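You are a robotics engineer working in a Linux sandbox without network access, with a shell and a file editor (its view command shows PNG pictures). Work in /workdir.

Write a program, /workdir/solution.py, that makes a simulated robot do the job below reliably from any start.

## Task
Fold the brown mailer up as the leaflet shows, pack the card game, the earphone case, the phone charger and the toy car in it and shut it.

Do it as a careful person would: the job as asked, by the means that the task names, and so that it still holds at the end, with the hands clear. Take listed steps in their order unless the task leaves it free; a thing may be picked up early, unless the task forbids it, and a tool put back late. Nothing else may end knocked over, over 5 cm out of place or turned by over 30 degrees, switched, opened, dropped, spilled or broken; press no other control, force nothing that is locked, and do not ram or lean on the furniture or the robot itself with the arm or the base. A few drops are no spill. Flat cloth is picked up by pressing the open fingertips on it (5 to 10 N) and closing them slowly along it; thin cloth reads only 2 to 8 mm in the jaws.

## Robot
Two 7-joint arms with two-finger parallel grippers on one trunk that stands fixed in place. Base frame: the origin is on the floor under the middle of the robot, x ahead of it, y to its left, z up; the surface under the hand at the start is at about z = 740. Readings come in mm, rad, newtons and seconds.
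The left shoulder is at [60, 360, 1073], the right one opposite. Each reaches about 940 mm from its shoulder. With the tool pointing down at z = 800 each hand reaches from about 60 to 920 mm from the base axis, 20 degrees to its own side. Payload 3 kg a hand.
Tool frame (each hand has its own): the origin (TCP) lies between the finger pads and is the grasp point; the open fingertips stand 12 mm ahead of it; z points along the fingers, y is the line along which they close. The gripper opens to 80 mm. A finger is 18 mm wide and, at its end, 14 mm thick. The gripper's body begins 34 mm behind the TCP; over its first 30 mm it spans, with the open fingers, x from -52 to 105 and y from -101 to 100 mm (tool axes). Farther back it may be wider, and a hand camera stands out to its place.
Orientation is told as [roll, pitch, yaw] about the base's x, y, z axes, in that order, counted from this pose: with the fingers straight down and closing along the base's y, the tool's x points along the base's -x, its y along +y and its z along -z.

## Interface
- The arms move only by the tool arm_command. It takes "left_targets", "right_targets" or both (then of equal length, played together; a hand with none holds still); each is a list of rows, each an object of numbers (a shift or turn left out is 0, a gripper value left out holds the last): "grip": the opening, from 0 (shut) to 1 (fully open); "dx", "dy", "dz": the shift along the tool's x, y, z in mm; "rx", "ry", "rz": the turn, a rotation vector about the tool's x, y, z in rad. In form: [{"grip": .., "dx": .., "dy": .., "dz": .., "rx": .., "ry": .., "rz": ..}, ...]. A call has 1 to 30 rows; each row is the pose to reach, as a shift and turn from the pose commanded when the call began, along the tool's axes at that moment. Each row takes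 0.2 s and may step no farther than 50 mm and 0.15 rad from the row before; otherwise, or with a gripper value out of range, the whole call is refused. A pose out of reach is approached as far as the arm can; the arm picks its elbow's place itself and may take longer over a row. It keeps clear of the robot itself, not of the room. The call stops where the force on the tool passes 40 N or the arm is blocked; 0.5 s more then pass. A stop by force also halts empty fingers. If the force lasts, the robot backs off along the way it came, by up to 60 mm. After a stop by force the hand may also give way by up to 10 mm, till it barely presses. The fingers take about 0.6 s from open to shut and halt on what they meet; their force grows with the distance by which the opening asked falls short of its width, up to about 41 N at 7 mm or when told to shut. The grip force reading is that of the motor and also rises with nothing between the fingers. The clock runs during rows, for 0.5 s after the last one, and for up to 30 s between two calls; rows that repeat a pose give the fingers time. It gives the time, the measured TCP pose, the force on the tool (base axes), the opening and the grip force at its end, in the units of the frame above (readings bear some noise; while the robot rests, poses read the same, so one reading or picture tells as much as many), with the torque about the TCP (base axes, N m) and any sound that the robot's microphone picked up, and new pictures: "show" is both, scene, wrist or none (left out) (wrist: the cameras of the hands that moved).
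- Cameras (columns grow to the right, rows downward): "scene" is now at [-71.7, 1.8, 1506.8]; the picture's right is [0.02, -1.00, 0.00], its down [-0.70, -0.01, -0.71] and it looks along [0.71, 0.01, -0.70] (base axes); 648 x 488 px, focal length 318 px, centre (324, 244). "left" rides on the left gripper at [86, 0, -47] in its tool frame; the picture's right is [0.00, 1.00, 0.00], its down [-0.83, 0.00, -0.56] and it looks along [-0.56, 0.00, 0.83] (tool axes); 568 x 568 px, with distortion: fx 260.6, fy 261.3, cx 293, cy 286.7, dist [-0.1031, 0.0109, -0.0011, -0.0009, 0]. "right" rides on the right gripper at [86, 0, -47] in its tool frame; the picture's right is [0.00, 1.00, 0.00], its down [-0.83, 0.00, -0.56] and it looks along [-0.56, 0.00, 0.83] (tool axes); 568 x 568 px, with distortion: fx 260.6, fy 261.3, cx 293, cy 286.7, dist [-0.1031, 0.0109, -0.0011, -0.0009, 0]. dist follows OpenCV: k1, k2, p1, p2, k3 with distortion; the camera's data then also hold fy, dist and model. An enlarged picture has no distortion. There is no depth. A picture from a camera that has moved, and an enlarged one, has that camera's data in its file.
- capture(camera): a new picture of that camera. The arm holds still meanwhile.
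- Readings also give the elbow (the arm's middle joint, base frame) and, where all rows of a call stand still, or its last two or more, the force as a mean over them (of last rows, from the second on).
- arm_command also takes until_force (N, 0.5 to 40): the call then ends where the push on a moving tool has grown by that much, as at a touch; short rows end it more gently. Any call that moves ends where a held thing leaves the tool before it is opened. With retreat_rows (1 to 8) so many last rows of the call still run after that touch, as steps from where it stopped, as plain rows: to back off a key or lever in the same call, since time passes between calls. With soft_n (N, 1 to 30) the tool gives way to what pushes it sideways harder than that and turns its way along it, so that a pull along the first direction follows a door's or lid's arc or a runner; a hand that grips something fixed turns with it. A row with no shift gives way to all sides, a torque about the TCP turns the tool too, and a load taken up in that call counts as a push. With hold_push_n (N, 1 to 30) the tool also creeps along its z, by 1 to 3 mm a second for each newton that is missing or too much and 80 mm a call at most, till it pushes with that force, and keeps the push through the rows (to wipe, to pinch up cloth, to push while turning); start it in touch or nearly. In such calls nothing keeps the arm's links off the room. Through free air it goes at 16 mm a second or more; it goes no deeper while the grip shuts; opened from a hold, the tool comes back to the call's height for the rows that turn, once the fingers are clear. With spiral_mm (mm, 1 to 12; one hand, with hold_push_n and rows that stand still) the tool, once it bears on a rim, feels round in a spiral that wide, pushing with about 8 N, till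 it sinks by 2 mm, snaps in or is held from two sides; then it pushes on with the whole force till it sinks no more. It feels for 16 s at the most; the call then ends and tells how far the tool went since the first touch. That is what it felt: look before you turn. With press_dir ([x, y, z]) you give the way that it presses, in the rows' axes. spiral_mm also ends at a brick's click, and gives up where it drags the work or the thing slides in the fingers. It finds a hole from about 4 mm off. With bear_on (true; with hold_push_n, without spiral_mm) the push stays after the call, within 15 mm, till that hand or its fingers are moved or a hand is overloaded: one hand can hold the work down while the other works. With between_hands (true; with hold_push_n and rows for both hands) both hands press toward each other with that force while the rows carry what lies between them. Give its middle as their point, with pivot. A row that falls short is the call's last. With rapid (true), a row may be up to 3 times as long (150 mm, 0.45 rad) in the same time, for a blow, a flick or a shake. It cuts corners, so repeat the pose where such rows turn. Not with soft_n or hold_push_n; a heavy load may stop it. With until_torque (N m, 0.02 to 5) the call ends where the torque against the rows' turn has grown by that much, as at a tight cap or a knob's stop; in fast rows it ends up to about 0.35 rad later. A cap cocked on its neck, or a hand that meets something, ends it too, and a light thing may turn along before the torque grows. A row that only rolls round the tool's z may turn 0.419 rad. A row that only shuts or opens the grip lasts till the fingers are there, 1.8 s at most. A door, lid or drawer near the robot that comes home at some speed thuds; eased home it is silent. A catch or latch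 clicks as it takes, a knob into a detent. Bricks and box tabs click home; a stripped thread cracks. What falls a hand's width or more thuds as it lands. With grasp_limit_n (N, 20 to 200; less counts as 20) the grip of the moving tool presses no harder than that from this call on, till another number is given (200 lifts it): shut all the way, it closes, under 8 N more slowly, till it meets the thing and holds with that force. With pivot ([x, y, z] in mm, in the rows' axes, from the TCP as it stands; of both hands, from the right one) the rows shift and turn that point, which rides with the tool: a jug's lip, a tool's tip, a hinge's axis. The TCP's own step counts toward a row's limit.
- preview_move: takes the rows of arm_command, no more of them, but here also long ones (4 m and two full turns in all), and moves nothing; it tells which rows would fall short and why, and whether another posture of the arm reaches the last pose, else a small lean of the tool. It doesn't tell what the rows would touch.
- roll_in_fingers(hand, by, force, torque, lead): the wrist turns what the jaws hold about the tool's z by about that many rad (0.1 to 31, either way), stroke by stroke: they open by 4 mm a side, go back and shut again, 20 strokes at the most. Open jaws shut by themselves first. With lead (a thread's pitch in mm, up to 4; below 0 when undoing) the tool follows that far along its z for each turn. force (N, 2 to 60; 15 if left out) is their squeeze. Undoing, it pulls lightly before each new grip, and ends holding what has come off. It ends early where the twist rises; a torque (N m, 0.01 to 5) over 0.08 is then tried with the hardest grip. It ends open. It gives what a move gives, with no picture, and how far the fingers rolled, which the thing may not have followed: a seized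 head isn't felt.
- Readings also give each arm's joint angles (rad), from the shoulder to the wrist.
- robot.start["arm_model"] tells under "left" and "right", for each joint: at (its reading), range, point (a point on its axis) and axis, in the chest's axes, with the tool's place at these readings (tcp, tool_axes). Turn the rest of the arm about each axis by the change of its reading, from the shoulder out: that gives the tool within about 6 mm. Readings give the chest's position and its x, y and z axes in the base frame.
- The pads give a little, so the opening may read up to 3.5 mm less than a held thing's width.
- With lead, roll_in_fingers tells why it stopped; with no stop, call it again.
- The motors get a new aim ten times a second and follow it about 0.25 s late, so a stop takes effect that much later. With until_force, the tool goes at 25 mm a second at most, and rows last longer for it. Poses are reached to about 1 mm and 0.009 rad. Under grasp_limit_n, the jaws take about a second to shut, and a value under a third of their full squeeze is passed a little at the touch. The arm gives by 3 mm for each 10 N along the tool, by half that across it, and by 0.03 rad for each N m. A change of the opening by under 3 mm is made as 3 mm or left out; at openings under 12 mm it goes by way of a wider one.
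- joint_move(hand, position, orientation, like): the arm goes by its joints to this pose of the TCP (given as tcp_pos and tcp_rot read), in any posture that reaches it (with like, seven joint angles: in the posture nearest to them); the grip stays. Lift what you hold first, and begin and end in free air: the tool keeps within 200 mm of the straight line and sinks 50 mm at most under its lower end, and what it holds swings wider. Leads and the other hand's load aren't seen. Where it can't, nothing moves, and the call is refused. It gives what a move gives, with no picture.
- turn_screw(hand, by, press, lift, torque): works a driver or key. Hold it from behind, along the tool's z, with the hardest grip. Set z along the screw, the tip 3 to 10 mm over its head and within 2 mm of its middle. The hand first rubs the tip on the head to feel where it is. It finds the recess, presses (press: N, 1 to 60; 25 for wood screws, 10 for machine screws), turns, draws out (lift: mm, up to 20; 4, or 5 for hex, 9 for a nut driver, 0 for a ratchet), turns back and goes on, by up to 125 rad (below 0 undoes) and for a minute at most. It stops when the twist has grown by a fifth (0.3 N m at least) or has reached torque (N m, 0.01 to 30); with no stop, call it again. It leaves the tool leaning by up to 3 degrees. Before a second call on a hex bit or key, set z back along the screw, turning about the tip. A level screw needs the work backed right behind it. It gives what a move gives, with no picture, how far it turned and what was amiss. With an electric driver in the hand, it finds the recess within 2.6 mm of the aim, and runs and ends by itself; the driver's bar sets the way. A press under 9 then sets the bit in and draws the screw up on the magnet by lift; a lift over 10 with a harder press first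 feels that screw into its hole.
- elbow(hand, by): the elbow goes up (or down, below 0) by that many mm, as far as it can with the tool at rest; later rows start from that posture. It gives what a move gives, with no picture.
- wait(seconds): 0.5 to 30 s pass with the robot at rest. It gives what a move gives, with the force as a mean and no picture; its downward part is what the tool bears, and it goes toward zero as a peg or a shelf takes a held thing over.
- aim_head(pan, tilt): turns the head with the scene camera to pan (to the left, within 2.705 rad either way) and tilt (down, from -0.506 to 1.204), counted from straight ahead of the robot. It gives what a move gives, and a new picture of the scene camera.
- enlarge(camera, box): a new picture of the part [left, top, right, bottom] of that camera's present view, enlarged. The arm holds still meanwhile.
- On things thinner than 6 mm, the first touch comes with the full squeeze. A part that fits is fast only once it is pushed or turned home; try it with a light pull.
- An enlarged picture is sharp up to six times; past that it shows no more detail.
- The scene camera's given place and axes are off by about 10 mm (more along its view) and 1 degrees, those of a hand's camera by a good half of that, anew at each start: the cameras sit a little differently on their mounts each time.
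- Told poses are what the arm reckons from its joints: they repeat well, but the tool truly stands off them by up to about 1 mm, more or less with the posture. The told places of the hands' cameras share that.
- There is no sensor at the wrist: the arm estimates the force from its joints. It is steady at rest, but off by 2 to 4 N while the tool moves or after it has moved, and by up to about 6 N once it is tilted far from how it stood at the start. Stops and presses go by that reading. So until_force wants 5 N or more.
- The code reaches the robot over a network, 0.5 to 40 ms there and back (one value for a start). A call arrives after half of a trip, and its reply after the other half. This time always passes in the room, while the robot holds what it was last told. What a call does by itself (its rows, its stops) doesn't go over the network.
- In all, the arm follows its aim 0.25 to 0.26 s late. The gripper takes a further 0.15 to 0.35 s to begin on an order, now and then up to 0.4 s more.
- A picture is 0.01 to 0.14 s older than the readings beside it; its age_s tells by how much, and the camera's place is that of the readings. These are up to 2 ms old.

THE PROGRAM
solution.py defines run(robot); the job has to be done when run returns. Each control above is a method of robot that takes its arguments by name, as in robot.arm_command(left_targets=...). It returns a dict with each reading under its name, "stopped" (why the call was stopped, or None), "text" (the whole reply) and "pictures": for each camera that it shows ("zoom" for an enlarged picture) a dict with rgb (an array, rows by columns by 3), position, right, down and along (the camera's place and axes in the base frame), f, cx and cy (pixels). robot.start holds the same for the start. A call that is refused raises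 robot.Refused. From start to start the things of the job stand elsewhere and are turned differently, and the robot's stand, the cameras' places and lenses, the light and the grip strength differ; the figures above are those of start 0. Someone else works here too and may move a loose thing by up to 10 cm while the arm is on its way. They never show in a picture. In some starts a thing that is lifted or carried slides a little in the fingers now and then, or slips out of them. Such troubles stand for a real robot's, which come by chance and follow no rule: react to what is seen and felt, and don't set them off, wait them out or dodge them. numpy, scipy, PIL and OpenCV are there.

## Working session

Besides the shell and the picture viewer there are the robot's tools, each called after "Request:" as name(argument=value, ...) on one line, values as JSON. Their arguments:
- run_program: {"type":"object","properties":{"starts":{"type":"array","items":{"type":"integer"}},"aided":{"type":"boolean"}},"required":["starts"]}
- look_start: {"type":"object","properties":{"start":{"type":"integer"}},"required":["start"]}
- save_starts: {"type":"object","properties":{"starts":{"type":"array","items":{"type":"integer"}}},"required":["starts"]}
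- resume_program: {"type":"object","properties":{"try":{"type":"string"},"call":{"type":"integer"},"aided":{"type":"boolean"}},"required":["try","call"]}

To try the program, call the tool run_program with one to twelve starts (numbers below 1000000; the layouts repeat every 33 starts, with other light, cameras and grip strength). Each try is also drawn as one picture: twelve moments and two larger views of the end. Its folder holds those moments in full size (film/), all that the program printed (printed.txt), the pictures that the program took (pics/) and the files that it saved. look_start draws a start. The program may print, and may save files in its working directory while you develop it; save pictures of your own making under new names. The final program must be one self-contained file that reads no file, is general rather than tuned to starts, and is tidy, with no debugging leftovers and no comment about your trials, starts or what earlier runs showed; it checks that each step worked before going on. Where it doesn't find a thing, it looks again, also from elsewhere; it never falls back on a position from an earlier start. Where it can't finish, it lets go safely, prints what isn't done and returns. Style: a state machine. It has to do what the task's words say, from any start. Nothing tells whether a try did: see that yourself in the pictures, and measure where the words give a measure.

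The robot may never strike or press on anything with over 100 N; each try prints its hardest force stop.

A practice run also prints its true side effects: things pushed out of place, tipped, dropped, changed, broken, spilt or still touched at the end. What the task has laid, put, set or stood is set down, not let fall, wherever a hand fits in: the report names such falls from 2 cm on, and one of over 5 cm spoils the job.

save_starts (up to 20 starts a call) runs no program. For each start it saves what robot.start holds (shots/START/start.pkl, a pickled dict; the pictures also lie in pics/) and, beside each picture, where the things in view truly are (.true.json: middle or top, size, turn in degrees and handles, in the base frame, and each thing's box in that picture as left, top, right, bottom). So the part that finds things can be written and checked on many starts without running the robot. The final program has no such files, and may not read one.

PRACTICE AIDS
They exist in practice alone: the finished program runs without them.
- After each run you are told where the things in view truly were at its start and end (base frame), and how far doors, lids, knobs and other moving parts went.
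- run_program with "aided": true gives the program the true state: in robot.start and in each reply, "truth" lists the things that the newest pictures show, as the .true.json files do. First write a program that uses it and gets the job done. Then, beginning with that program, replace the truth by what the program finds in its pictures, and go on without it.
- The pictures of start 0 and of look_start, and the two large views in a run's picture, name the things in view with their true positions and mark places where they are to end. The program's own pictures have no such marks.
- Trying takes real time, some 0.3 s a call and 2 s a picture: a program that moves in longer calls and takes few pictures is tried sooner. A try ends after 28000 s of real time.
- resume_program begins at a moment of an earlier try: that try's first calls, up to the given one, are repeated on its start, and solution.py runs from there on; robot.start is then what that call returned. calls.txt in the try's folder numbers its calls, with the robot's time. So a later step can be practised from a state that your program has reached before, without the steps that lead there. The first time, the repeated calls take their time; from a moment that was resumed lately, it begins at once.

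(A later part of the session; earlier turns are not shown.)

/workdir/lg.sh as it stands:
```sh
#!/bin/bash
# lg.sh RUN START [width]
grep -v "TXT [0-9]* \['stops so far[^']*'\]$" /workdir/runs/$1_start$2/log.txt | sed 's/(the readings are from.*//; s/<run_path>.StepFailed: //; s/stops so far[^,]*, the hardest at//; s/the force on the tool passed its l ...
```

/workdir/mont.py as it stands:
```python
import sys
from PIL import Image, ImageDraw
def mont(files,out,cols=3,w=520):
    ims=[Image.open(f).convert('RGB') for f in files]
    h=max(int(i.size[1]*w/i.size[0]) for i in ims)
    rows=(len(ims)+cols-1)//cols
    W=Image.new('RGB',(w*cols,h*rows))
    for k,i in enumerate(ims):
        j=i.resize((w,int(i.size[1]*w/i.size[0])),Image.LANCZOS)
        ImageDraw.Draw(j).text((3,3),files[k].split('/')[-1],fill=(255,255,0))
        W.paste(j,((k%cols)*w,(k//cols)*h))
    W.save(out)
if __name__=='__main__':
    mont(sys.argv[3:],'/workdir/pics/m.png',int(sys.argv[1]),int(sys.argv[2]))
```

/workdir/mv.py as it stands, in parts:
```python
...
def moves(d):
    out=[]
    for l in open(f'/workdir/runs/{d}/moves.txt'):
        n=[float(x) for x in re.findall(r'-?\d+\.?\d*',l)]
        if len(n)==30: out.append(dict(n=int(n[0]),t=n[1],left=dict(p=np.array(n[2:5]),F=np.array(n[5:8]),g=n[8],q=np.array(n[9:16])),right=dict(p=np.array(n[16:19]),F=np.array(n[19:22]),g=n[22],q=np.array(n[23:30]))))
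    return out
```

```bash
cd /workdir && cat src/b_vision.py; ls runs/042_start7/pics | head -20; head -14 runs/042_start7/calls.txt | cut -c1-120
```

```text
# ---------------------------------------------------------------- vision

class Camera:
    """What is learnt about a camera: how it sits off its told place (shift, then turn), and its colour gains."""

    def __init__(self, name):
        self.name, self.mount, self.gains = name, np.zeros(6), np.ones(3, np.float32)


class View:
    """One picture of a camera. Of a hand's picture only the part above the fingers is used."""

    def __init__(self, camera, picture):
        self.camera = camera
        self.position = np.array(picture["position"], float)
        self.axes = np.array([picture[name] for name in ("right", "down", "along")], float)
        self.focal = vec(picture["f"], picture.get("fy", picture["f"]))
        self.centre = vec(picture["cx"], picture["cy"])
        self.distortion = vec(0, 0, 0, 0, 0) if picture.get("dist") is None else vec(*picture["dist"])
        self.rgb = cv2.GaussianBlur(np.asarray(picture["rgb"], np.float32), (0, 0), 0.7)
        if camera.name != "scene":
            self.rgb = self.rgb[:int(self.centre[1] + 0.26 * self.focal[1])]

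    def balance(self, area):
        """Sets the camera's gains so that the table, the least warm colour in the area, is grey and 100 bright."""
        colours = self.from_above(area, 15).reshape(-1, 3)
        colours = colours[colours.min(1) > 20]
        if len(colours) > 30:
            colours = colours[np.abs(warmth(colours) - np.percentile(warmth(colours), 12)) < 0.1]
            tint = np.median(colours / colours.mean(1, keepdims=True), 0)
            self.camera.gains *= 100 / (tint * np.median(colours.mean(1)))

    def in_frame(self, place):
        """The same view for use with x and y in a thing's frame."""
        view = copy(self)
        view.position, view.axes = vec(*into_frame(self.position, place), self.position[2]), self.axes @ turn(z=place[2])
        return view

    def eye(self):
        return self.position + self.camera.mount[:3] @ self.axes

    def project(self, points):
        """Where points lie in the picture, in pixels from its centre and without distortion."""
        local = (points - self.eye()) @ self.axes.T @ turn(*self.camera.mount[3:])
        return local[..., :2] / np.maximum(local[..., 2:], 10) * self.focal

    def colours(self, spots):
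        """The colours at a table of such spots; black outside the picture."""
        k1, k2, p1, p2, k3 = self.distortion
        x, y = np.moveaxis(np.clip(spots / self.focal, -2, 2), -1, 0)
        r2 = x * x + y * y
        gain = 1 + r2 * (k1 + r2 * (k2 + r2 * k3))
        bent = np.stack([x * gain + 2 * p1 * x * y + p2 * (r2 + 2 * x * x),
                         y * gain + 2 * p2 * x * y + p1 * (r2 + 2 * y * y)], -1)
        pixels = (bent * self.focal + self.centre - 0.5).astype(np.float32)
        colours = cv2.remap(self.rgb, pixels.reshape(len(pixels), -1, 2), None, cv2.INTER_LINEAR)
        return colours.reshape(*spots.shape[:-1], 3) * self.camera.gains

    def from_above(self, area, cell, height=0.0):
        """The picture as a map of a level plane. The area is x0, x1, y0, y1; rows run along y."""
        x, y = np.meshgrid(np.arange(*area[:2], cell), np.arange(*area[2:], cell))
        return self.colours(self.project(np.stack([x, y, np.full(x.shape, TABLE_Z + height)], -1)))


def warmth(colours):
    return (colours[..., 0] - colours[..., 2]) / (colours[..., 0] + colours[..., 2] + 8)


def is_brown(colours):
    red, green, blue = np.moveaxis(colours, -1, 0)
    return (warmth(colours) > 0.13) & (green > 0.55 * red) & (green < red)


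def is_green(colours):
    red, green, blue = np.moveaxis(colours, -1, 0)
    return (green > 1.15 * red) & (green > 1.04 * blue)


def is_red(colours):
    red, green, blue = np.moveaxis(colours, -1, 0)
    return (red > 1.25 * green) & (green - blue < 0.3 * (red - blue)) & (red > 50)


def blackness(colours):
    return np.clip((105 - colours.max(-1)) / 45, 0, 1) * (np.abs(warmth(colours)) < 0.15) * colours.any(-1)


def whiteness(colours):
    return np.clip((colours.min(-1) - 75) / 55, 0, 1) * (np.abs(warmth(colours)) < 0.18)


def around(point, distance):
    return point[0] - distance, point[0] + distance, point[1] - distance, point[1] + distance


def search(shape, state, view, looks_like, area, yaws, cell, height=0.0):
    """The place in an area where the shape best covers what has its colour, and a score up to 1."""
    eye, middle = view.eye(), vec(np.mean(area[:2]), np.mean(area[2:]))

    def shadows(yaw):
        corners = placed(shape, put_at(state, (*middle, yaw)), "corners")
        return [(eye + (c - eye) * (eye[2] - TABLE_Z - height) / (eye[2] - c[:, 2:]).clip(60))[:, :2] - middle for c in corners]

    outlines = {yaw: shadows(yaw) for yaw in yaws}
    half = int(max(np.abs(np.vstack(o)).max() for o in outlines.values()) / cell) + 7
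    wide = np.add(area, half * cell * vec(-1, 1, -1, 1))
    match = looks_like(view.from_above(wide, cell, height)).astype(np.float32)
    best = -1.0, None
    for yaw, outline in outlines.items():
        inside = np.zeros((2 * half + 1,) * 2, np.uint8)
        for corners in outline:
            cv2.fillConvexPoly(inside, cv2.convexHull(np.int32((corners / cell + half) * 16)), 1, shift=4)
        ring = cv2.dilate(inside, np.ones((11, 11), np.uint8)) - inside
        scores = cv2.matchTemplate(match, np.float32(inside / inside.sum() - ring / ring.sum()), cv2.TM_CCORR)
        _, score, _, (column, row) = cv2.minMaxLoc(scores)
        if score > best[0]:
            best = score, vec(area[0] + column * cell, area[2] + row * cell, wrap(yaw))
    return best[1], best[0]


def spot(item, view, area, light=1.0):
    """The item as it lies in an area of a view, flat or on its side, in the light given or in a shadow; or None."""
    def match(item, light, area, yaws, cell):
        shape = block(item.length, item.width, item.height, item.floor, item.bevel)
        return search(shape, {}, view, lambda colours: item.looks_like(colours / light), area, yaws, cell, item.floor + item.height)

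    flat = item._replace(width=max(item.width, item.height), height=min(item.width, item.height))
    upright = flat._replace(width=flat.height, height=flat.width)
    best = 0.42, None
    for lying, lit, handicap in ((flat, light, 0), (flat, 0.68 * light, 0.1), (upright, light, 0.12), (upright, 0.68 * light, 0.2)):
        if best[0] < 0.55:
            place, score = match(lying, lit, area, range(0, 180, 10), 2.5)
            best = max(best, (score - handicap, (lying, lit, place)), key=lambda pair: pair[0])
    if best[1] is None:
        return None
    lying, lit, place = best[1]
    return lying._replace(place=match(lying, lit, around(place, 6), place[2] + np.arange(-12, 13, 2), 0.8)[0])


def silhouette(shape, state, view):
    """The shape's outline points that stand against the background: their numbers, spots and outward normals."""
    frames = panel_frames(shape, state)
    points = np.vstack(placed(shape, state, "points"))
    directions = np.vstack([panel.directions @ frames[name][0].T for name, panel in shape.items()])
    spots = view.project(points)
    normals = (view.project(points + directions) - spots)[:, ::-1] * (1, -1)
    normals /= np.linalg.norm(normals, axis=1, keepdims=True) + 1e-9
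    probes = spots + np.multiply.outer(vec(0.15, 2, 4, -0.15, -2, -4), normals)
    covered = np.zeros(probes.shape[:2], bool)
    for corners in placed(shape, state, "corners"):
        hull = cv2.convexHull(np.float32(view.project(corners)))[:, 0]
        inward = (np.roll(hull, -1, 0) - hull)[:, ::-1] * (-1, 1)
        covered |= (probes @ inward.T >= (hull * inward).sum(1)).all(-1)
    ahead, behind = ~covered[:3].any(0), ~covered[3:].any(0)
    normals[behind] *= -1
    numbers = np.flatnonzero((ahead != behind) & (view.colours(spots).sum(1) > 0))
    return numbers, spots[numbers], normals[numbers]


def find_edges(view, spots, normals, reach):
    """How far out along each normal brown gives way to grey, and whether it does so within reach."""
    steps = np.arange(-reach - 3, reach + 3.1, 0.5)
    colours = view.colours(spots[:, None] + steps[:, None] * normals[:, None])
    warm, rows = warmth(colours), np.arange(len(spots))
    inside, outside = warm[:, :-8], warm[:, 8:]
    drop = (inside - outside) * ((inside > 0.11) & (outside < 0.6 * inside) & (colours[:, 8:].min(-1) > 22))
    best = np.argmax(drop * (1 - 0.5 * (steps[4:-4] / reach) ** 2).clip(0), 1)
    window = best[:, None] + np.arange(9)
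    profile = (colours[..., 0] - colours[..., 2])[rows[:, None], window]
    slope = np.clip(-np.diff(profile), 0, None) ** 2 + 1e-9
    offsets = (slope * (steps[window[:, 1:]] - 0.25)).sum(1) / slope.sum(1)
    return offsets, drop[rows, best] > 0.07


Fit = namedtuple("Fit", "state share spread")


def fit(shape, state, views, doubt, reaches=(14, 8, 5, 3), calibrate=()):
    """Moves a brown shape until its outline lies on the edges in the views.

    Doubt tells by how much each free entry of the state may be off. The mounts of the cameras under
    calibrate are fitted too. The result has the share of the outline that was found in place, and
    how uncertain each free entry remains.
    """
    names = list(doubt)
    first = np.r_[[state.get(name, 0.0) for name in names], np.zeros(6 * len(calibrate))]
    values = np.concatenate([first[:len(names)], *(camera.mount for camera in calibrate)])
    scale = np.r_[list(doubt.values()), np.tile(vec(8, 8, 12, 1, 1, 1), len(calibrate))]

    def apply(values):
        for camera, mount in zip(calibrate, values[len(names):].reshape(-1, 6)):
            camera.mount = mount
        return dict(state, **dict(zip(names, values)))

    def misses(values):
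        points = np.vstack(placed(shape, apply(values), "points"))
        return np.concatenate([((view.project(points[numbers]) - edges) * normals).sum(1)
                               for view, numbers, edges, normals in matches])

    for reach in reaches:
        matches, expected = [], 0
        for view in views:
            numbers, spots, normals = silhouette(shape, apply(values), view)
            if len(numbers):
                offsets, found = find_edges(view, spots, normals, reach)
                matches.append((view, numbers[found], (spots + offsets[:, None] * normals)[found], normals[found]))
                expected += len(numbers)
        if not matches:
            return Fit(state, 0.0, doubt)
        miss = misses(values)
        slopes = np.array([(misses(values + 0.05 * step) - miss) / 0.05 for step in np.eye(len(values))]).T
        change = np.zeros(len(values))
        for width in reach * vec(0.8, 0.5, 0.35, 0.25, 0.25):
            weighted = slopes.T / (1 + ((miss + slopes @ change) / width) ** 2) ** 2 / (6 + reach)
            certainty = weighted @ slopes + np.diag(scale ** -2.0)
            change = -np.linalg.solve(certainty, weighted @ miss + (values - first) / scale ** 2)
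        values = values + change
    share = np.sum(np.abs(misses(values)) < 1.5) / expected
    return Fit(apply(values), share, dict(zip(names, np.sqrt(np.diag(np.linalg.inv(certainty))))))


def find_table_edge(view, beyond):
    """The table's near edge as x at y = 0 and its slope, looked for nearer than the x given."""
    area, cell = (250, beyond, -250, 550), 2
    colours = view.from_above(area, cell)
    table = (np.abs(warmth(colours)) < 0.1) & (colours.mean(-1) > 40)
    lightness = np.log(colours + 8)
    step = np.abs(lightness[:, 4:] - lightness[:, :-4]).sum(-1).clip(0, 1.2)
    grey_beyond = cv2.blur(table.astype(np.float32), (21, 1), anchor=(0, 0))
    strength = step * grey_beyond[:, 4:] * np.roll(colours.any(-1), 3, 1)[:, :-4]
    ys, best = np.arange(area[2], area[3], cell), (0.0, None)
    for slope in np.arange(-0.12, 0.12, 0.003):
        shear = np.array([[1, slope, slope * ys[0] / cell], [0, 1, 0]])
        line = cv2.warpAffine(strength, shear, strength.shape[::-1], flags=cv2.INTER_LINEAR | cv2.WARP_INVERSE_MAP).mean(0)
        best = max(best, (line.max(), (area[0] + (line.argmax() + 2) * cell, slope)), key=lambda pair: pair[0])
    return best[1] if best[0] > 0.15 else None

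000_left.json
000_left.png
000_right.json
000_right.png
000_scene.json
000_scene.png
001_scene.json
001_scene.png
003_scene.json
003_scene.png
005_left.json
005_left.png
006_right.json
006_right.png
009_left.json
009_left.png
010_right.json
010_right.png
011_scene.json
011_scene.png
1 0.1 s capture
2 3.7 s arm_command
3 4.8 s aim_head
4 8.5 s arm_command
5 8.5 s capture
6 8.5 s capture
7 11.9 s arm_command
8 11.9 s capture
9 11.9 s capture
10 12.8 s capture
11 15.3 s arm_command
12 18.1 s arm_command
13 23.4 s arm_command
14 24.7 s arm_command
```

```bash
cd /workdir && cat src/a_geometry.py; cat lk.py mv.py; for s in 0 3 4 5 6 10 11 12 13 14 16; do echo -n "$s "; grep -m1 ALIGN runs/042_start$s/log.txt; done
```

```text
"""Folds a flat mailer, packs four things in it and shuts it.

Lengths are in mm and angles in degrees. Most poses are given in the mailer's frame: the origin
lies on the table under the middle of its base, x points to its right, y to its lid and z up.
"""
import re
from collections import Counter, namedtuple
from contextlib import suppress
from copy import copy

import cv2
import numpy as np
from scipy.spatial.transform import Rotation

TABLE_Z = 740.0
LEFT, RIGHT = -1, 1
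HAND = {LEFT: "left", RIGHT: "right"}
SHOULDER = {side: np.array([60, -360 * side, 1073 - TABLE_Z]) for side in HAND}


class StepFailed(Exception):
    """A step did not go as it should."""


class FellShort(StepFailed):
    """An arm could not take a pose."""


# ---------------------------------------------------------------- geometry

def vec(*values):
    return np.array(values, float)


def cos_sin(angle):
    return vec(np.cos(np.radians(angle)), np.sin(np.radians(angle)))


def turn(x=0.0, y=0.0, z=0.0):
    """The matrix of a rotation vector."""
    return cv2.Rodrigues(np.radians(vec(x, y, z)))[0]


def wrap(angle):
    return (angle + 180) % 360 - 180


def onto_table(points, places):
    """Base x and y of points in a thing's frame, for one place (x, y, yaw) or for many."""
    points, places = np.asarray(points, float), np.asarray(places, float)[..., None, :]
    c, s = cos_sin(places[..., 2])
    x, y = points[:, 0], points[:, 1]
    return np.stack([places[..., 0] + c * x - s * y, places[..., 1] + s * x + c * y], -1)


def into_frame(points, place):
    """The reverse of onto_table, for one place."""
    return (np.asarray(points, float)[..., :2] - place[:2]) @ turn(z=place[2])[:2, :2]


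def rectangle(x0, x1, y0, y1):
    return np.array([(x0, y0), (x1, y0), (x1, y1), (x0, y1)], float)


def along_outline(corners, spacing):
    """Points along a polygon's sides, and the side's direction at each."""
    points, directions = [], []
    for a, b in zip(corners, np.roll(corners, -1, 0)):
        length = np.linalg.norm(b - a)
        count = max(1, int(length / spacing))
        points.append(a + np.outer((np.arange(count) + 0.5) / count, b - a))
        directions.append(np.tile((b - a) / length, (count, 1)))
    return np.vstack(points), np.vstack(directions)


# ---------------------------------------------------------------- shapes

class Panel:
    """A convex slab that may hang on another by a hinge, as it lies when all is flat."""

    def __init__(self, outline, parent=None, hinge=(0, 0), axis=(0, 0), bottom=0.0, top=3.0):
        self.outline, self.parent = np.array(outline, float), parent
        self.hinge, self.axis = vec(*hinge, (bottom + top) / 2), vec(*axis, 0)
        points, directions = along_outline(self.outline, 7)
        self.corners = np.vstack([np.insert(self.outline, 2, z, 1) for z in (bottom, top)])
        self.points = np.vstack([np.insert(points, 2, z, 1) for z in (bottom, top)])
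        self.directions = np.tile(np.insert(directions, 2, 0, 1), (2, 1))


def mailer_panels():
    ear = np.array([(90, 61.5), (143, 61.5), (143, 97), (118, 111), (90, 113)])
    wing = np.array([(82, 117), (96, 121), (110, 131), (122, 146), (131, 165), (131, 201), (82, 218)])
    inner = np.array([(158.3, -54.3), (214.5, -51), (214.5, 51), (158.3, 54.3)])
    tuck = [(-77, 224.4), (77, 224.4), (77, 257), (71, 271), (57, 277), (-57, 277), (-71, 271), (-77, 257)]
    panels = {
        "base": Panel(rectangle(-93.3, 93.3, -56.5, 56.5)),
        "front": Panel(rectangle(-90, 90, -114.5, -56.5), "base", (0, -56.5), (-1, 0)),
        "back": Panel(rectangle(-90, 90, 56.5, 114.4), "base", (0, 56.5), (1, 0)),
        "lid": Panel(rectangle(-82, 82, 114.4, 224.4), "back", (0, 114.4), (1, 0)),
        "tuck": Panel(tuck, "lid", (0, 224.4), (1, 0)),
    }
    for side, name in HAND.items():
        for part, outline, parent, hinge in (
                ("front ear", ear * (1, -1), "front", 90), ("back ear", ear, "back", 90),
                ("wall", rectangle(93.3, 151.3, -57.5, 57.5), "base", 93.3),
                ("top", rectangle(151.3, 158.3, -54.5, 54.5), f"{name} wall", 151.3),
                ("inner wall", inner, f"{name} top", 158.3), ("wing", wing, "lid", 82)):
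            panels[f"{name} {part}"] = Panel(outline * (side, 1), parent, (side * hinge, 0), (0, -side))
    return panels


def block(length, width, height, floor=0.0, bevel=0.0):
    def slab(inset, rise, parent):
        x, y = length / 2 - inset, width / 2 - inset
        corners = np.float32(np.vstack([rectangle(-x, x, bevel - y, y - bevel), rectangle(bevel - x, x - bevel, -y, y)]))
        return Panel(cv2.convexHull(corners)[:, 0], parent, bottom=floor + rise, top=floor + height - rise)

    return {"base": slab(0, bevel, None), "core": slab(bevel, 0, "base")}


MAILER = mailer_panels()
TRAY_SIZE = vec(180, 225, 16)
TRAY = block(*TRAY_SIZE)
TRAY_FLOOR = 5.0


def panel_frames(shape, state):
    """Each panel's rotation and shift into the base frame. A state holds x, y, yaw and hinge angles."""
    frames = {}
    for name, panel in shape.items():
        if panel.parent is None:
            frames[name] = turn(z=state["yaw"]), vec(state["x"], state["y"], TABLE_Z)
        else:
            axes, shift = frames[panel.parent]
            fold = turn(*panel.axis * state.get(name, 0.0))
            frames[name] = axes @ fold, shift + axes @ (panel.hinge - fold @ panel.hinge)
    return frames


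def placed(shape, state, what):
    """The corners or outline points of all panels in the base frame, panel by panel."""
    return [getattr(shape[name], what) @ axes.T + shift for name, (axes, shift) in panel_frames(shape, state).items()]


def place_of(state):
    return vec(state["x"], state["y"], state["yaw"])


def put_at(state, place):
    return dict(state, x=place[0], y=place[1], yaw=place[2])

"""offline replay of looks: looks(run) yields (n, before, loose, others, truth, views)"""
import pickle,base64,json,glob,re,numpy as np
from PIL import Image
S={}; exec(''.join(open(f).read() for f in sorted(glob.glob('/workdir/src/[a-f]_*.py'))),S)
def pic(f):
    d=json.load(open(f[:-4]+'.json')); d['rgb']=np.array(Image.open(f).convert('RGB')); return d
def looks(run):
    fs=sorted(glob.glob(f'/workdir/runs/{run}/pics/*.png'),key=lambda f:int(f.split('/')[-1].split('_')[0]))
    names=[f.split('_')[-1][:-4] for f in fs]
    pairs=[i for i in range(len(fs)-2) if set(names[i:i+2])=={'left','right'} and (names[i+2]=='zoom' or names[i+2:i+4]==['scene','zoom'])]
    L=[pickle.loads(base64.b64decode(l)) for l in open(f'/workdir/runs/{run}/looks.txt')]
    assert len(pairs)==len(L),(run,len(pairs),len(L))
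    for i,(n,before,loose,others,tr,cams) in zip(pairs,L):
        def views(i=i,cams=cams):
            out=[]
            for f,nm in zip(fs[i:i+2],names[i:i+2]):
                c=S['Camera'](nm); vars(c).update(cams[nm]); out.append(S['View'](c,pic(f)))
            return out
        yield dict(n=n,before=before,loose=loose,others=others,truth=tr,views=views,files=fs[i:i+2])
import re,numpy as np
def moves(d):
    out=[]
    for l in open(f'/workdir/runs/{d}/moves.txt'):
        n=[float(x) for x in re.findall(r'-?\d+\.?\d*',l)]
        if len(n)==30: out.append(dict(n=int(n[0]),t=n[1],left=dict(p=np.array(n[2:5]),F=np.array(n[5:8]),g=n[8],q=np.array(n[9:16])),right=dict(p=np.array(n[16:19]),F=np.array(n[19:22]),g=n[22],q=np.array(n[23:30]))))
    return out
0 ALIGN  #8 t6 edge [529.   -0.3] tray [ 698. -216.  152.]
3 ALIGN  #8 t6 edge [427.    0.3] tray [ 706. -308.   36.]
4 ALIGN  #8 t8 edge [430.   0.] tray [ 710. -168.  136.]
5 ALIGN  #8 t6 edge [430.   -0.3] tray [ 638. -108.   88.]
6 ALIGN  #8 t6 edge [481.   -0.3] tray [ 710. -252.  136.]
10 ALIGN  #8 t6 edge [483.   0.] tray [674.  -8. 156.]
11 ALIGN  #8 t6 edge [430.   -0.1] tray [ 734. -228.   40.]
12 ALIGN  #8 t6 edge [428.    0.1] tray [ 654. -120.   96.]
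13 ALIGN  #8 t6 edge [482.    0.1] tray [ 630. -136.  132.]
14 ALIGN  #8 t6 edge [427.   -0.2] tray [ 614. -192.  144.]
16 ALIGN  #8 t5 edge [428.   0.] tray [646.  -8.  20.]
```

```bash
cd /workdir && python mont.py 3 600 runs/042_start7/pics/{001_scene,003_scene,011_scene,005_left,006_right,010_right}.png
```

```text
(no output)
```

View /workdir/pics/m.png

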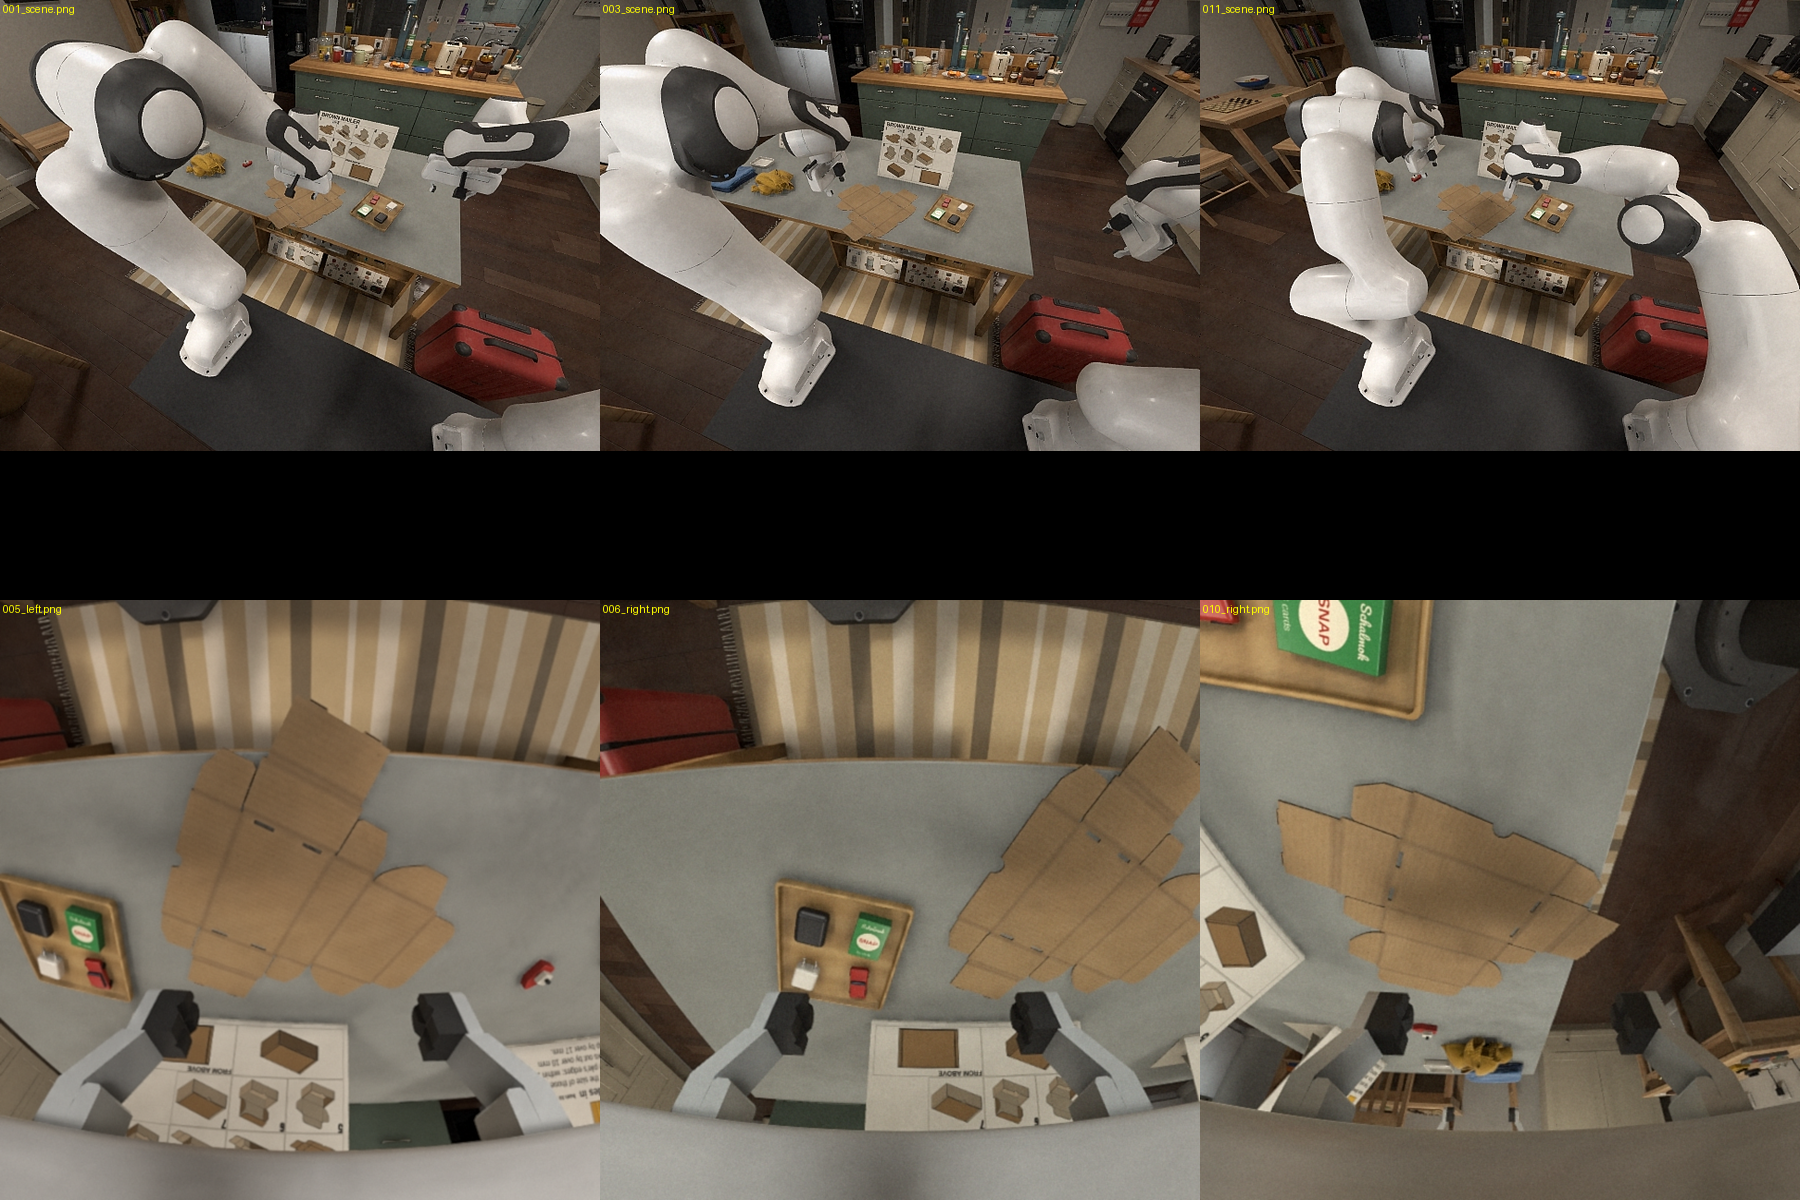

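```bash
cd /workdir && for s in 3 12 14 16; do echo "== $s"; ./lg.sh 042 $s 170 | grep -B3 -A7 FAILED | grep -v "^--" | cut -c1-170; done
```

```text
== 3
    spot #156 earphone case [33.  -2.1 96. ] ([34.0, 1.0, 753.0], 92, 0) ERR [-3.1  1.1] 4
PACK 2 #157 t306
    spot #160 toy car [ 646.1 -288.   132. ] ([646.0, -288.0, 754.0], -50.0, 0) ERR [0.1 0.1] 2
    FAILED the toy car is not between the fingers
    failed #164 t316 g80/0 lid=-16 x=566 y=139 yaw=-85
    look #171 t326 ok 0.99 cpu0.1 lid=-16 x=566 y=139 yaw=-85 | ERR 0.0 1.0 -0.3 
PACK 2 #171 t326
    look #176 t332 ok 0.82 cpu0.1 lid=-16 x=566 y=139 yaw=-85 | ERR 0.1 1.6 -0.2 
    spot #176 toy car None ([478.0, 98.0, 754.0], 35, 0)
    spot #178 toy car [ 705.6 -327.6  130. ] ([704.0, -328.0, 754.0], -50.0, 0) ERR [0.7 1.5] 0
    spot #178 phone charger [ 717.2 -233.5  114. ] ([717.0, -245.0, 755.0], -66.0, 0) ERR [-10.4   4.9] 0
== 12
    spot #188 toy car [-34.4   2.1  90. ] ([-34.0, 4.0, 769.0], -90, 0) ERR [ 1.9 -0.4] 0
PACK 3 #189 t347
    spot #192 phone charger [ 710.6 -158.2    0. ] ([699.0, -158.0, 755.0], 178.0, 0) ERR [-11.6  -0.2] 2
    FAILED the phone charger is not between the fingers
    failed #196 t356 g80/0 lid=-17 x=569 y=170 yaw=-90
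    look #203 t365 ok 0.99 cpu0.1 lid=-17 x=569 y=170 yaw=-90 | ERR 0.5 0.6 -0.3 
PACK 3 #203 t365
    look #208 t371 ok 0.96 cpu0.1 lid=-17 x=569 y=170 yaw=-90 | ERR 0.6 0.8 -0.1 
    spot #208 phone charger None ([233.0, 112.0, 755.0], 266, 0)
    spot #210 phone charger [694.4 -60.5 178. ] ([681.0, -62.0, 755.0], 176.0, 0) ERR [-13.3  -2.4] 2
    spot #212 phone charger [692.4 -62.6   0. ] ([681.0, -62.0, 755.0], 176.0, 0) ERR [-11.4  -0.2] 4
== 14
    spot #152 card game [-35.3   2.8  88. ] ([-36.0, 5.0, 751.0], 0, 0) ERR [-2.2 -0.7] -2
PACK 1 #153 t292
    spot #156 earphone case [ 606.7 -123.8   46. ] ([609.0, -123.0, 755.0], 49.0, 0) ERR [-2.1  1.2] -3
    FAILED a finger came down on the earphone case or its neighbour
    failed #161 t304 g80/78 lid=-15 x=569 y=139 yaw=-90
    look #168 t311 ok 0.98 cpu0.1 lid=-15 x=569 y=139 yaw=-90 | ERR -0.4 0.5 -0.6 
PACK 1 #168 t311
    look #173 t316 ok 0.88 cpu0.1 lid=-15 x=569 y=139 yaw=-90 | ERR -1.1 0.5 -0.6 
    spot #173 earphone case None ([290.0, 53.0, 755.0], 141, 0)
    spot #175 earphone case [ 617.8 -150.8   42. ] ([618.0, -151.0, 755.0], 50.0, 0) ERR [0.  0.3] -8
    spot #175 toy car [ 612.8 -252.3   60. ] ([613.0, -251.0, 754.0], 59.0, 0) ERR [-1.2 -0.5] 1
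== 16
    spot #154 earphone case [593.5  26.4 104. ] ([594.0, 30.0, 755.0], 105.0, 0) ERR [-3.3  1.4] -1
      TXT 158 ['stopped in row 3 (left hand): the held thing left the tool; the commanded pose is now the measured one']
      TXT 159 ['stopped in row 1 (left hand): the held thing left the tool; the commanded pose is now the measured one']
    FAILED the earphone case is not between the fingers
    failed #161 t313 g0/80 lid=-14 x=569 y=309 yaw=-90
    look #168 t321 ok 0.97 cpu0.1 lid=-14 x=569 y=309 yaw=-90 | ERR 0.7 0.4 -0.3 
PACK 1 #168 t321
    look #173 t329 ok 0.76 cpu4.1 lid=-14 x=569 y=309 yaw=-90 | ERR 0.9 0.6 -0.2 
    spot #173 earphone case None ([281.0, 23.0, 755.0], 192, 0)
    spot #175 earphone case [593.2  29.1  96. ] ([592.0, 29.0, 755.0], 102.0, 0) ERR [-0.2 -1.2] -6
    spot #175 toy car [705.5 -38.4 114. ] ([701.0, -39.0, 754.0], 115.0, 0) ERR [-1.4 -4.3] -1
PACK 2 #188 t358
    spot #191 toy car [701.8 -37.2 116. ] ([701.0, -39.0, 754.0], 115.0, 0) ERR [ 1.3 -1.5] 1
      TXT 196 ['stopped in row 16 (left hand): the held thing left the tool; the commanded pose is now the measured one']
    FAILED the toy car is not between the fingers
    failed #197 t372 g3/80 lid=-14 x=569 y=309 yaw=-90
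    look #204 t381 ok 0.98 cpu0.1 lid=-14 x=569 y=309 yaw=-90 | ERR 0.6 0.7 -0.3 
PACK 2 #204 t381
    look #209 t388 ok 0.76 cpu0.1 lid=-14 x=569 y=309 yaw=-90 | ERR 0.5 1.9 -0.4 
    spot #209 toy car None ([244.0, 7.0, 756.0], -77, 175)
    spot #211 toy car [575.7  70.7  12. ] ([575.0, 67.0, 756.0], -167.0, 175) ERR [-1.5 -3.4] -1
    spot #211 phone charger [624.8 -71.6  98. ] ([621.0, -62.0, 755.0], 99.0, 0) ERR [-10.1  -2.3] -1
```

```bash
cd /workdir && for s in 0 3 4 5 6 10 11 12 13 14 16; do echo "== $s"; grep -h "TXT" runs/042_start$s/log.txt | grep -v "left the tool\|click" | cut -c1-200;  grep -h "fork_wings\|push_wings\|clamp_wings\|fold_tuck" runs/042_start$s/log.txt | sed 's/#[0-9]* t[0-9]* //; s/   *//' | tr '\n' '|' | cut -c1-330; echo; done
```

```text
== 0
fork_wings g36/36 Lwi=24 lid=-12 Rwi=23 x=588 y=121 yaw=-89|push_wings g0/0 Lwi=62 lid=-6 Rwi=60 x=585 y=121 yaw=-89|clamp_wings g5/7 Lwi=172 lid=-9 Rwi=172 x=585 y=115 yaw=-88|fold_tuck g62/38 Lwi=103 Rwi=102 tuck=108 x=587 y=115 yaw=-87|

== 3
fork_wings g36/36 Lwi=21 lid=-16 Rwi=21 x=565 y=140 yaw=-85|push_wings g0/0 Lwi=60 lid=-10 Rwi=62 x=562 y=140 yaw=-86|clamp_wings g6/7 Lwi=172 lid=-12 Rwi=172 x=561 y=139 yaw=-86|fold_tuck g62/38 Lwi=103 Rwi=102 tuck=107 x=564 y=139 yaw=-85|

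== 4
      TXT 27 ['stopped in row 6 (left hand): the force on the tool passed its limit at 40 N']
      TXT 52 ['stopped in row 9 (right hand): the force on the tool passed its limit at 40 N']
fork_wings g37/36 Lwi=22 lid=-18 Rwi=22 x=572 y=168 yaw=-90|push_wings g0/0 Lwi=59 lid=-12 Rwi=62 x=570 y=169 yaw=-91|clamp_wings g6/7 Lwi=172 lid=-14 Rwi=172 x=570 y=165 yaw=-91|fold_tuck g62/38 Lwi=103 Rwi=101 tuck=109 x=571 y=165 yaw=-91|

== 5
fork_wings g36/36 Lwi=21 lid=-16 Rwi=19 x=571 y=181 yaw=-90|push_wings g0/0 Lwi=61 lid=-10 Rwi=60 x=570 y=181 yaw=-90|clamp_wings g6/7 Lwi=172 lid=-12 Rwi=172 x=570 y=176 yaw=-90|fold_tuck g62/39 Lwi=103 Rwi=101 tuck=107 x=573 y=175 yaw=-88|

== 6
fork_wings g36/36 Lwi=20 lid=-10 Rwi=20 x=559 y=168 yaw=-86|push_wings g0/0 Lwi=60 Rwi=60 x=556 y=169 yaw=-86|clamp_wings g6/7 Lwi=172 lid=-6 Rwi=172 x=557 y=166 yaw=-86|fold_tuck g62/39 Lwi=103 Rwi=102 tuck=108 x=559 y=165 yaw=-84|

== 10
fork_wings g36/36 Lwi=22 lid=-15 Rwi=24 x=554 y=209 yaw=-96|push_wings g0/0 Lwi=59 lid=-9 Rwi=63 x=552 y=208 yaw=-97|clamp_wings g4/8 Lwi=172 lid=-12 Rwi=172 x=551 y=197 yaw=-96|fold_tuck g62/38 Lwi=103 Rwi=102 tuck=109 x=554 y=197 yaw=-95|

== 11
fork_wings g36/36 Lwi=22 lid=-16 Rwi=18 x=568 y=99 yaw=-91|push_wings g0/0 Lwi=60 lid=-10 Rwi=60 x=568 y=101 yaw=-91|clamp_wings g6/6 Lwi=172 lid=-12 Rwi=172 x=567 y=104 yaw=-91|fold_tuck g62/38 Lwi=103 Rwi=101 tuck=107 x=571 y=104 yaw=-90|

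== 12
fork_wings g36/36 Lwi=21 lid=-17 Rwi=19 x=569 y=173 yaw=-91|push_wings g0/0 Lwi=56 lid=-10 Rwi=63 x=568 y=168 yaw=-90|clamp_wings g5/7 Lwi=172 lid=-15 Rwi=172 x=568 y=164 yaw=-91|fold_tuck g62/39 Lwi=103 Rwi=102 tuck=106 x=573 y=162 yaw=-89|

== 13
      TXT 10 ['stopped in row 25 (left hand): the force on the tool passed its limit at 40 N']
fork_wings g36/36 Lwi=22 lid=-13 Rwi=19 x=572 y=111 yaw=-91|push_wings g0/0 Lwi=60 lid=-7 Rwi=61 x=570 y=112 yaw=-92|clamp_wings g7/5 Lwi=172 lid=-10 Rwi=172 x=570 y=116 yaw=-92|fold_tuck g62/38 Lwi=103 lid=4 Rwi=102 tuck=104 x=576 y=115 yaw=-91|

== 14
fork_wings g36/36 Lwi=20 lid=-15 Rwi=20 x=569 y=139 yaw=-90|push_wings g0/0 Lwi=60 lid=-9 Rwi=59 x=568 y=139 yaw=-90|clamp_wings g6/7 Lwi=172 lid=-12 Rwi=172 x=568 y=138 yaw=-91|fold_tuck g62/38 Lwi=103 Rwi=101 tuck=110 x=571 y=137 yaw=-89|

== 16
fork_wings g37/36 Lwi=19 lid=-14 Rwi=19 x=548 y=222 yaw=-95|push_wings g0/0 Lwi=60 lid=-8 Rwi=60 x=546 y=222 yaw=-95|clamp_wings g7/6 Lwi=172 lid=-11 Rwi=172 x=545 y=222 yaw=-95|fold_tuck g62/39 Lwi=103 lid=6 Rwi=101 tuck=102 x=550 y=223 yaw=-97|
```

```bash
cd /workdir && ./lg.sh 042 13 150 | head -12; ./lg.sh 042 4 150 | head -16; ./lg.sh 042 10 150 | head -16; python - <<'E'
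from mv import moves
import numpy as np
np.set_printoptions(precision=0,suppress=True)
for run,a,b in (('042_start13',9,13),('042_start4',26,29),('042_start4',50,54),('042_start7',29,32)):
    print(run)
    for m in moves(run):
        if a<=m['n']<=b: print(m['n'],m['t'],*[f"{h[0]} {m[h]['p']} F{m[h]['F']} g{m[h]['g']}" for h in ('left','right')])
E
```

```text
SURVEY  #0 t0
ALIGN  #8 t6 edge [482.    0.1] tray [ 630. -136.  132.]
      TXT 10 ['stopped in row 25 (left hand):  at 40 N']
    look #17 t20 ok 0.77 cpu0.6 x=567 y=208 yaw=-56 | ERR 0.3 0.4 0.5 
    look #25 t32 ok 0.64 cpu0.6 x=535 y=156 yaw=-13 | ERR 0.4 0.4 -0.1 
    look #33 t42 ok 0.60 cpu0.1 x=516 y=151 | ERR 0.8 0.1 0.6 
FRONT  #33 t42
ALIGN  #33 t42 edge [482.    0.1] tray [ 630. -136.  132.]
    look #43 t63 ok 0.59 cpu0.6 front=83 Lfrea=-4 Rfrea=-4 x=517 y=152 | ERR 0.7 0.2 0.1 Lfrea=-10
BACK  #43 t63
ALIGN  #43 t63 edge [482.    0.1] tray [ 630. -136.  132.]
    look #56 t101 ok 0.58 cpu0.5 back=87 front=83 Lbaea=-14 Lfrea=-4 lid=-11 Rbaea=-14 Rfrea=-4 x=522 y=139 | ERR 0.6 0.9 0.1 Lbaea=-5 Lfrea=-8
SURVEY  #0 t0
ALIGN  #8 t8 edge [430.   0.] tray [ 710. -168.  136.]
    look #17 t21 ok 0.61 cpu0.1 x=477 y=151 yaw=3 | ERR -0.2 -0.3 -0.5 
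    look #25 t31 ok 0.60 cpu0.1 x=465 y=150 | ERR 0.3 0.0 0.3 
FRONT  #25 t31
ALIGN  #25 t31 edge [430.   0.] tray [ 710. -168.  136.]
      TXT 27 ['stopped in row 6 (left hand):  at 40 N']
    look #36 t55 ok 0.61 cpu0.4 front=82 x=465 y=151 | ERR -0.0 1.1 -0.7 
BACK  #36 t55
ALIGN  #36 t55 edge [430.   0.] tray [ 710. -168.  136.]
    look #49 t93 ok 0.63 cpu0.6 front=82 lid=-15 Rbaea=-27 x=473 y=142 yaw=4 | ERR 0.1 0.1 0.0 Lbaea=-24
LEFT_SIDE  #49 t93
    station [572. 100. -95.] tray [ 710. -168.  136.]
      TXT 52 ['stopped in row 9 (right hand):  at 40 N']
    look #61 t115 ok 0.95 cpu0.1 front=82 Lbaea=-27 lid=-15 Rbaea=-27 x=573 y=100 yaw=-95 | ERR 0.5 0.8 0.1 
    leave_ear #71 t142 g30/3 lid=-15 Rbaea=-27 x=573 y=101 yaw=-94
SURVEY  #0 t0
ALIGN  #8 t6 edge [483.   0.] tray [674.  -8. 156.]
    look #18 t21 ok 0.65 cpu0.1 x=562 y=286 yaw=10 | ERR 0.5 0.2 -0.7 
    look #26 t31 ok 0.61 cpu0.1 x=520 y=261 yaw=3 | ERR 0.4 0.4 -0.5 
FRONT  #26 t31
ALIGN  #26 t31 edge [483.   0.] tray [674.  -8. 156.]
    look #36 t52 ok 0.61 cpu0.6 front=83 Lfrea=-4 Rfrea=-4 x=520 y=263 | ERR 1.2 0.5 -0.0 front=-19 Rfrea=8
    FAILED the front wall does not stay up
    failed #37 t52 g80/80 front=83 Lfrea=-4 Rfrea=-4 x=520 y=263
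    look #44 t57 ok 0.60 cpu0.5 front=83 Lfrea=-4 Rfrea=-4 x=520 y=263 | ERR 0.7 0.6 -0.2 Rfrea=4
FRONT  #44 t57
BACK  #44 t57
ALIGN  #44 t57 edge [483.   0.] tray [674.  -8. 156.]
    look #57 t95 ok 0.62 cpu0.6 back=88 front=83 Lbaea=-21 Lfrea=-4 lid=-13 Rbaea=-21 Rfrea=-4 x=525 y=255 yaw=4 | ERR 1.4 0.1 -0.5 Rfrea=4
LEFT_SIDE  #57 t95
    station [ 555.  270. -100.] tray [674.  -8. 156.]
042_start13
9 10.0 l [688. 305. 758.] F[-4.  0.  5.] g0.0 r [589. 132. 758.] F[1. 0. 6.] g0.0
10 15.7 l [520. 281. 759.] F[-2.  1. -1.] g0.0 r [615. 106. 758.] F[ 1. -2.  2.] g0.0
11 17.2 l [520. 282. 828.] F[-0. -0. -2.] g0.0 r [615. 106. 829.] F[ 1. -0. -1.] g0.0
12 19.1 l [ 562.  378. 1002.] F[ 1. -0.  1.] g79.0 r [ 562.   71. 1002.] F[ 1. -1. -0.] g80.0
13 20.1 l [ 562.  378. 1001.] F[ 1. -0.  1.] g79.0 r [ 562.   71. 1002.] F[ 1. -1. -0.] g80.0
042_start4
26 35.1 l [496. 156. 758.] F[-3.  2. 22.] g50.0 r [399.  22. 724.] F[-2. -1.  1.] g0.0
27 36.8 l [496. 157. 759.] F[0. 3. 6.] g50.0 r [399.  30. 754.] F[-3. -2. -1.] g0.0
28 41.5 l [497. 157. 758.] F[ 2.  4. 24.] g50.0 r [397. 114. 778.] F[-3. -8.  8.] g0.0
29 48.1 l [497. 157. 758.] F[ 1.  5. 25.] g50.0 r [397. 115. 777.] F[-3. -6.  6.] g0.0
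042_start4
50 95.0 l [ 540.  454. 1000.] F[ 0.  0. -1.] g80.0 r [ 520.   20. 1001.] F[-1.  0. -1.] g80.0
51 98.4 l [ 539.  454. 1000.] F[0. 0. 0.] g80.0 r [520.  90. 974.] F[-1.  0.  0.] g36.0
52 101.4 l [ 540.  454. 1000.] F[ 1. -0.  1.] g80.0 r [509.  83. 795.] F[-0. -1. -3.] g5.0
53 103.0 l [ 540.  455. 1002.] F[ 0.  0. -0.] g80.0 r [508.  88. 795.] F[-2. -4.  3.] g3.0
54 108.3 l [ 541.  455. 1002.] F[-1.  0.  0.] g80.0 r [514.  74. 798.] F[-1. -0. -0.] g3.0
042_start7
29 43.8 l [596. 163. 758.] F[-7.  1. 18.] g50.0 r [502.  27. 725.] F[-2.  0.  2.] g0.0
30 45.6 l [598. 164. 759.] F[-1.  4. -0.] g50.0 r [502.  38. 759.] F[-3. -2. -2.] g0.0
31 50.0 l [597. 164. 757.] F[-2.  3. 19.] g50.0 r [500. 119. 779.] F[-2. -8.  8.] g0.0
32 56.5 l [598. 164. 757.] F[-2.  3. 20.] g50.0 r [500. 120. 779.] F[-0. -6.  7.] g0.0
```

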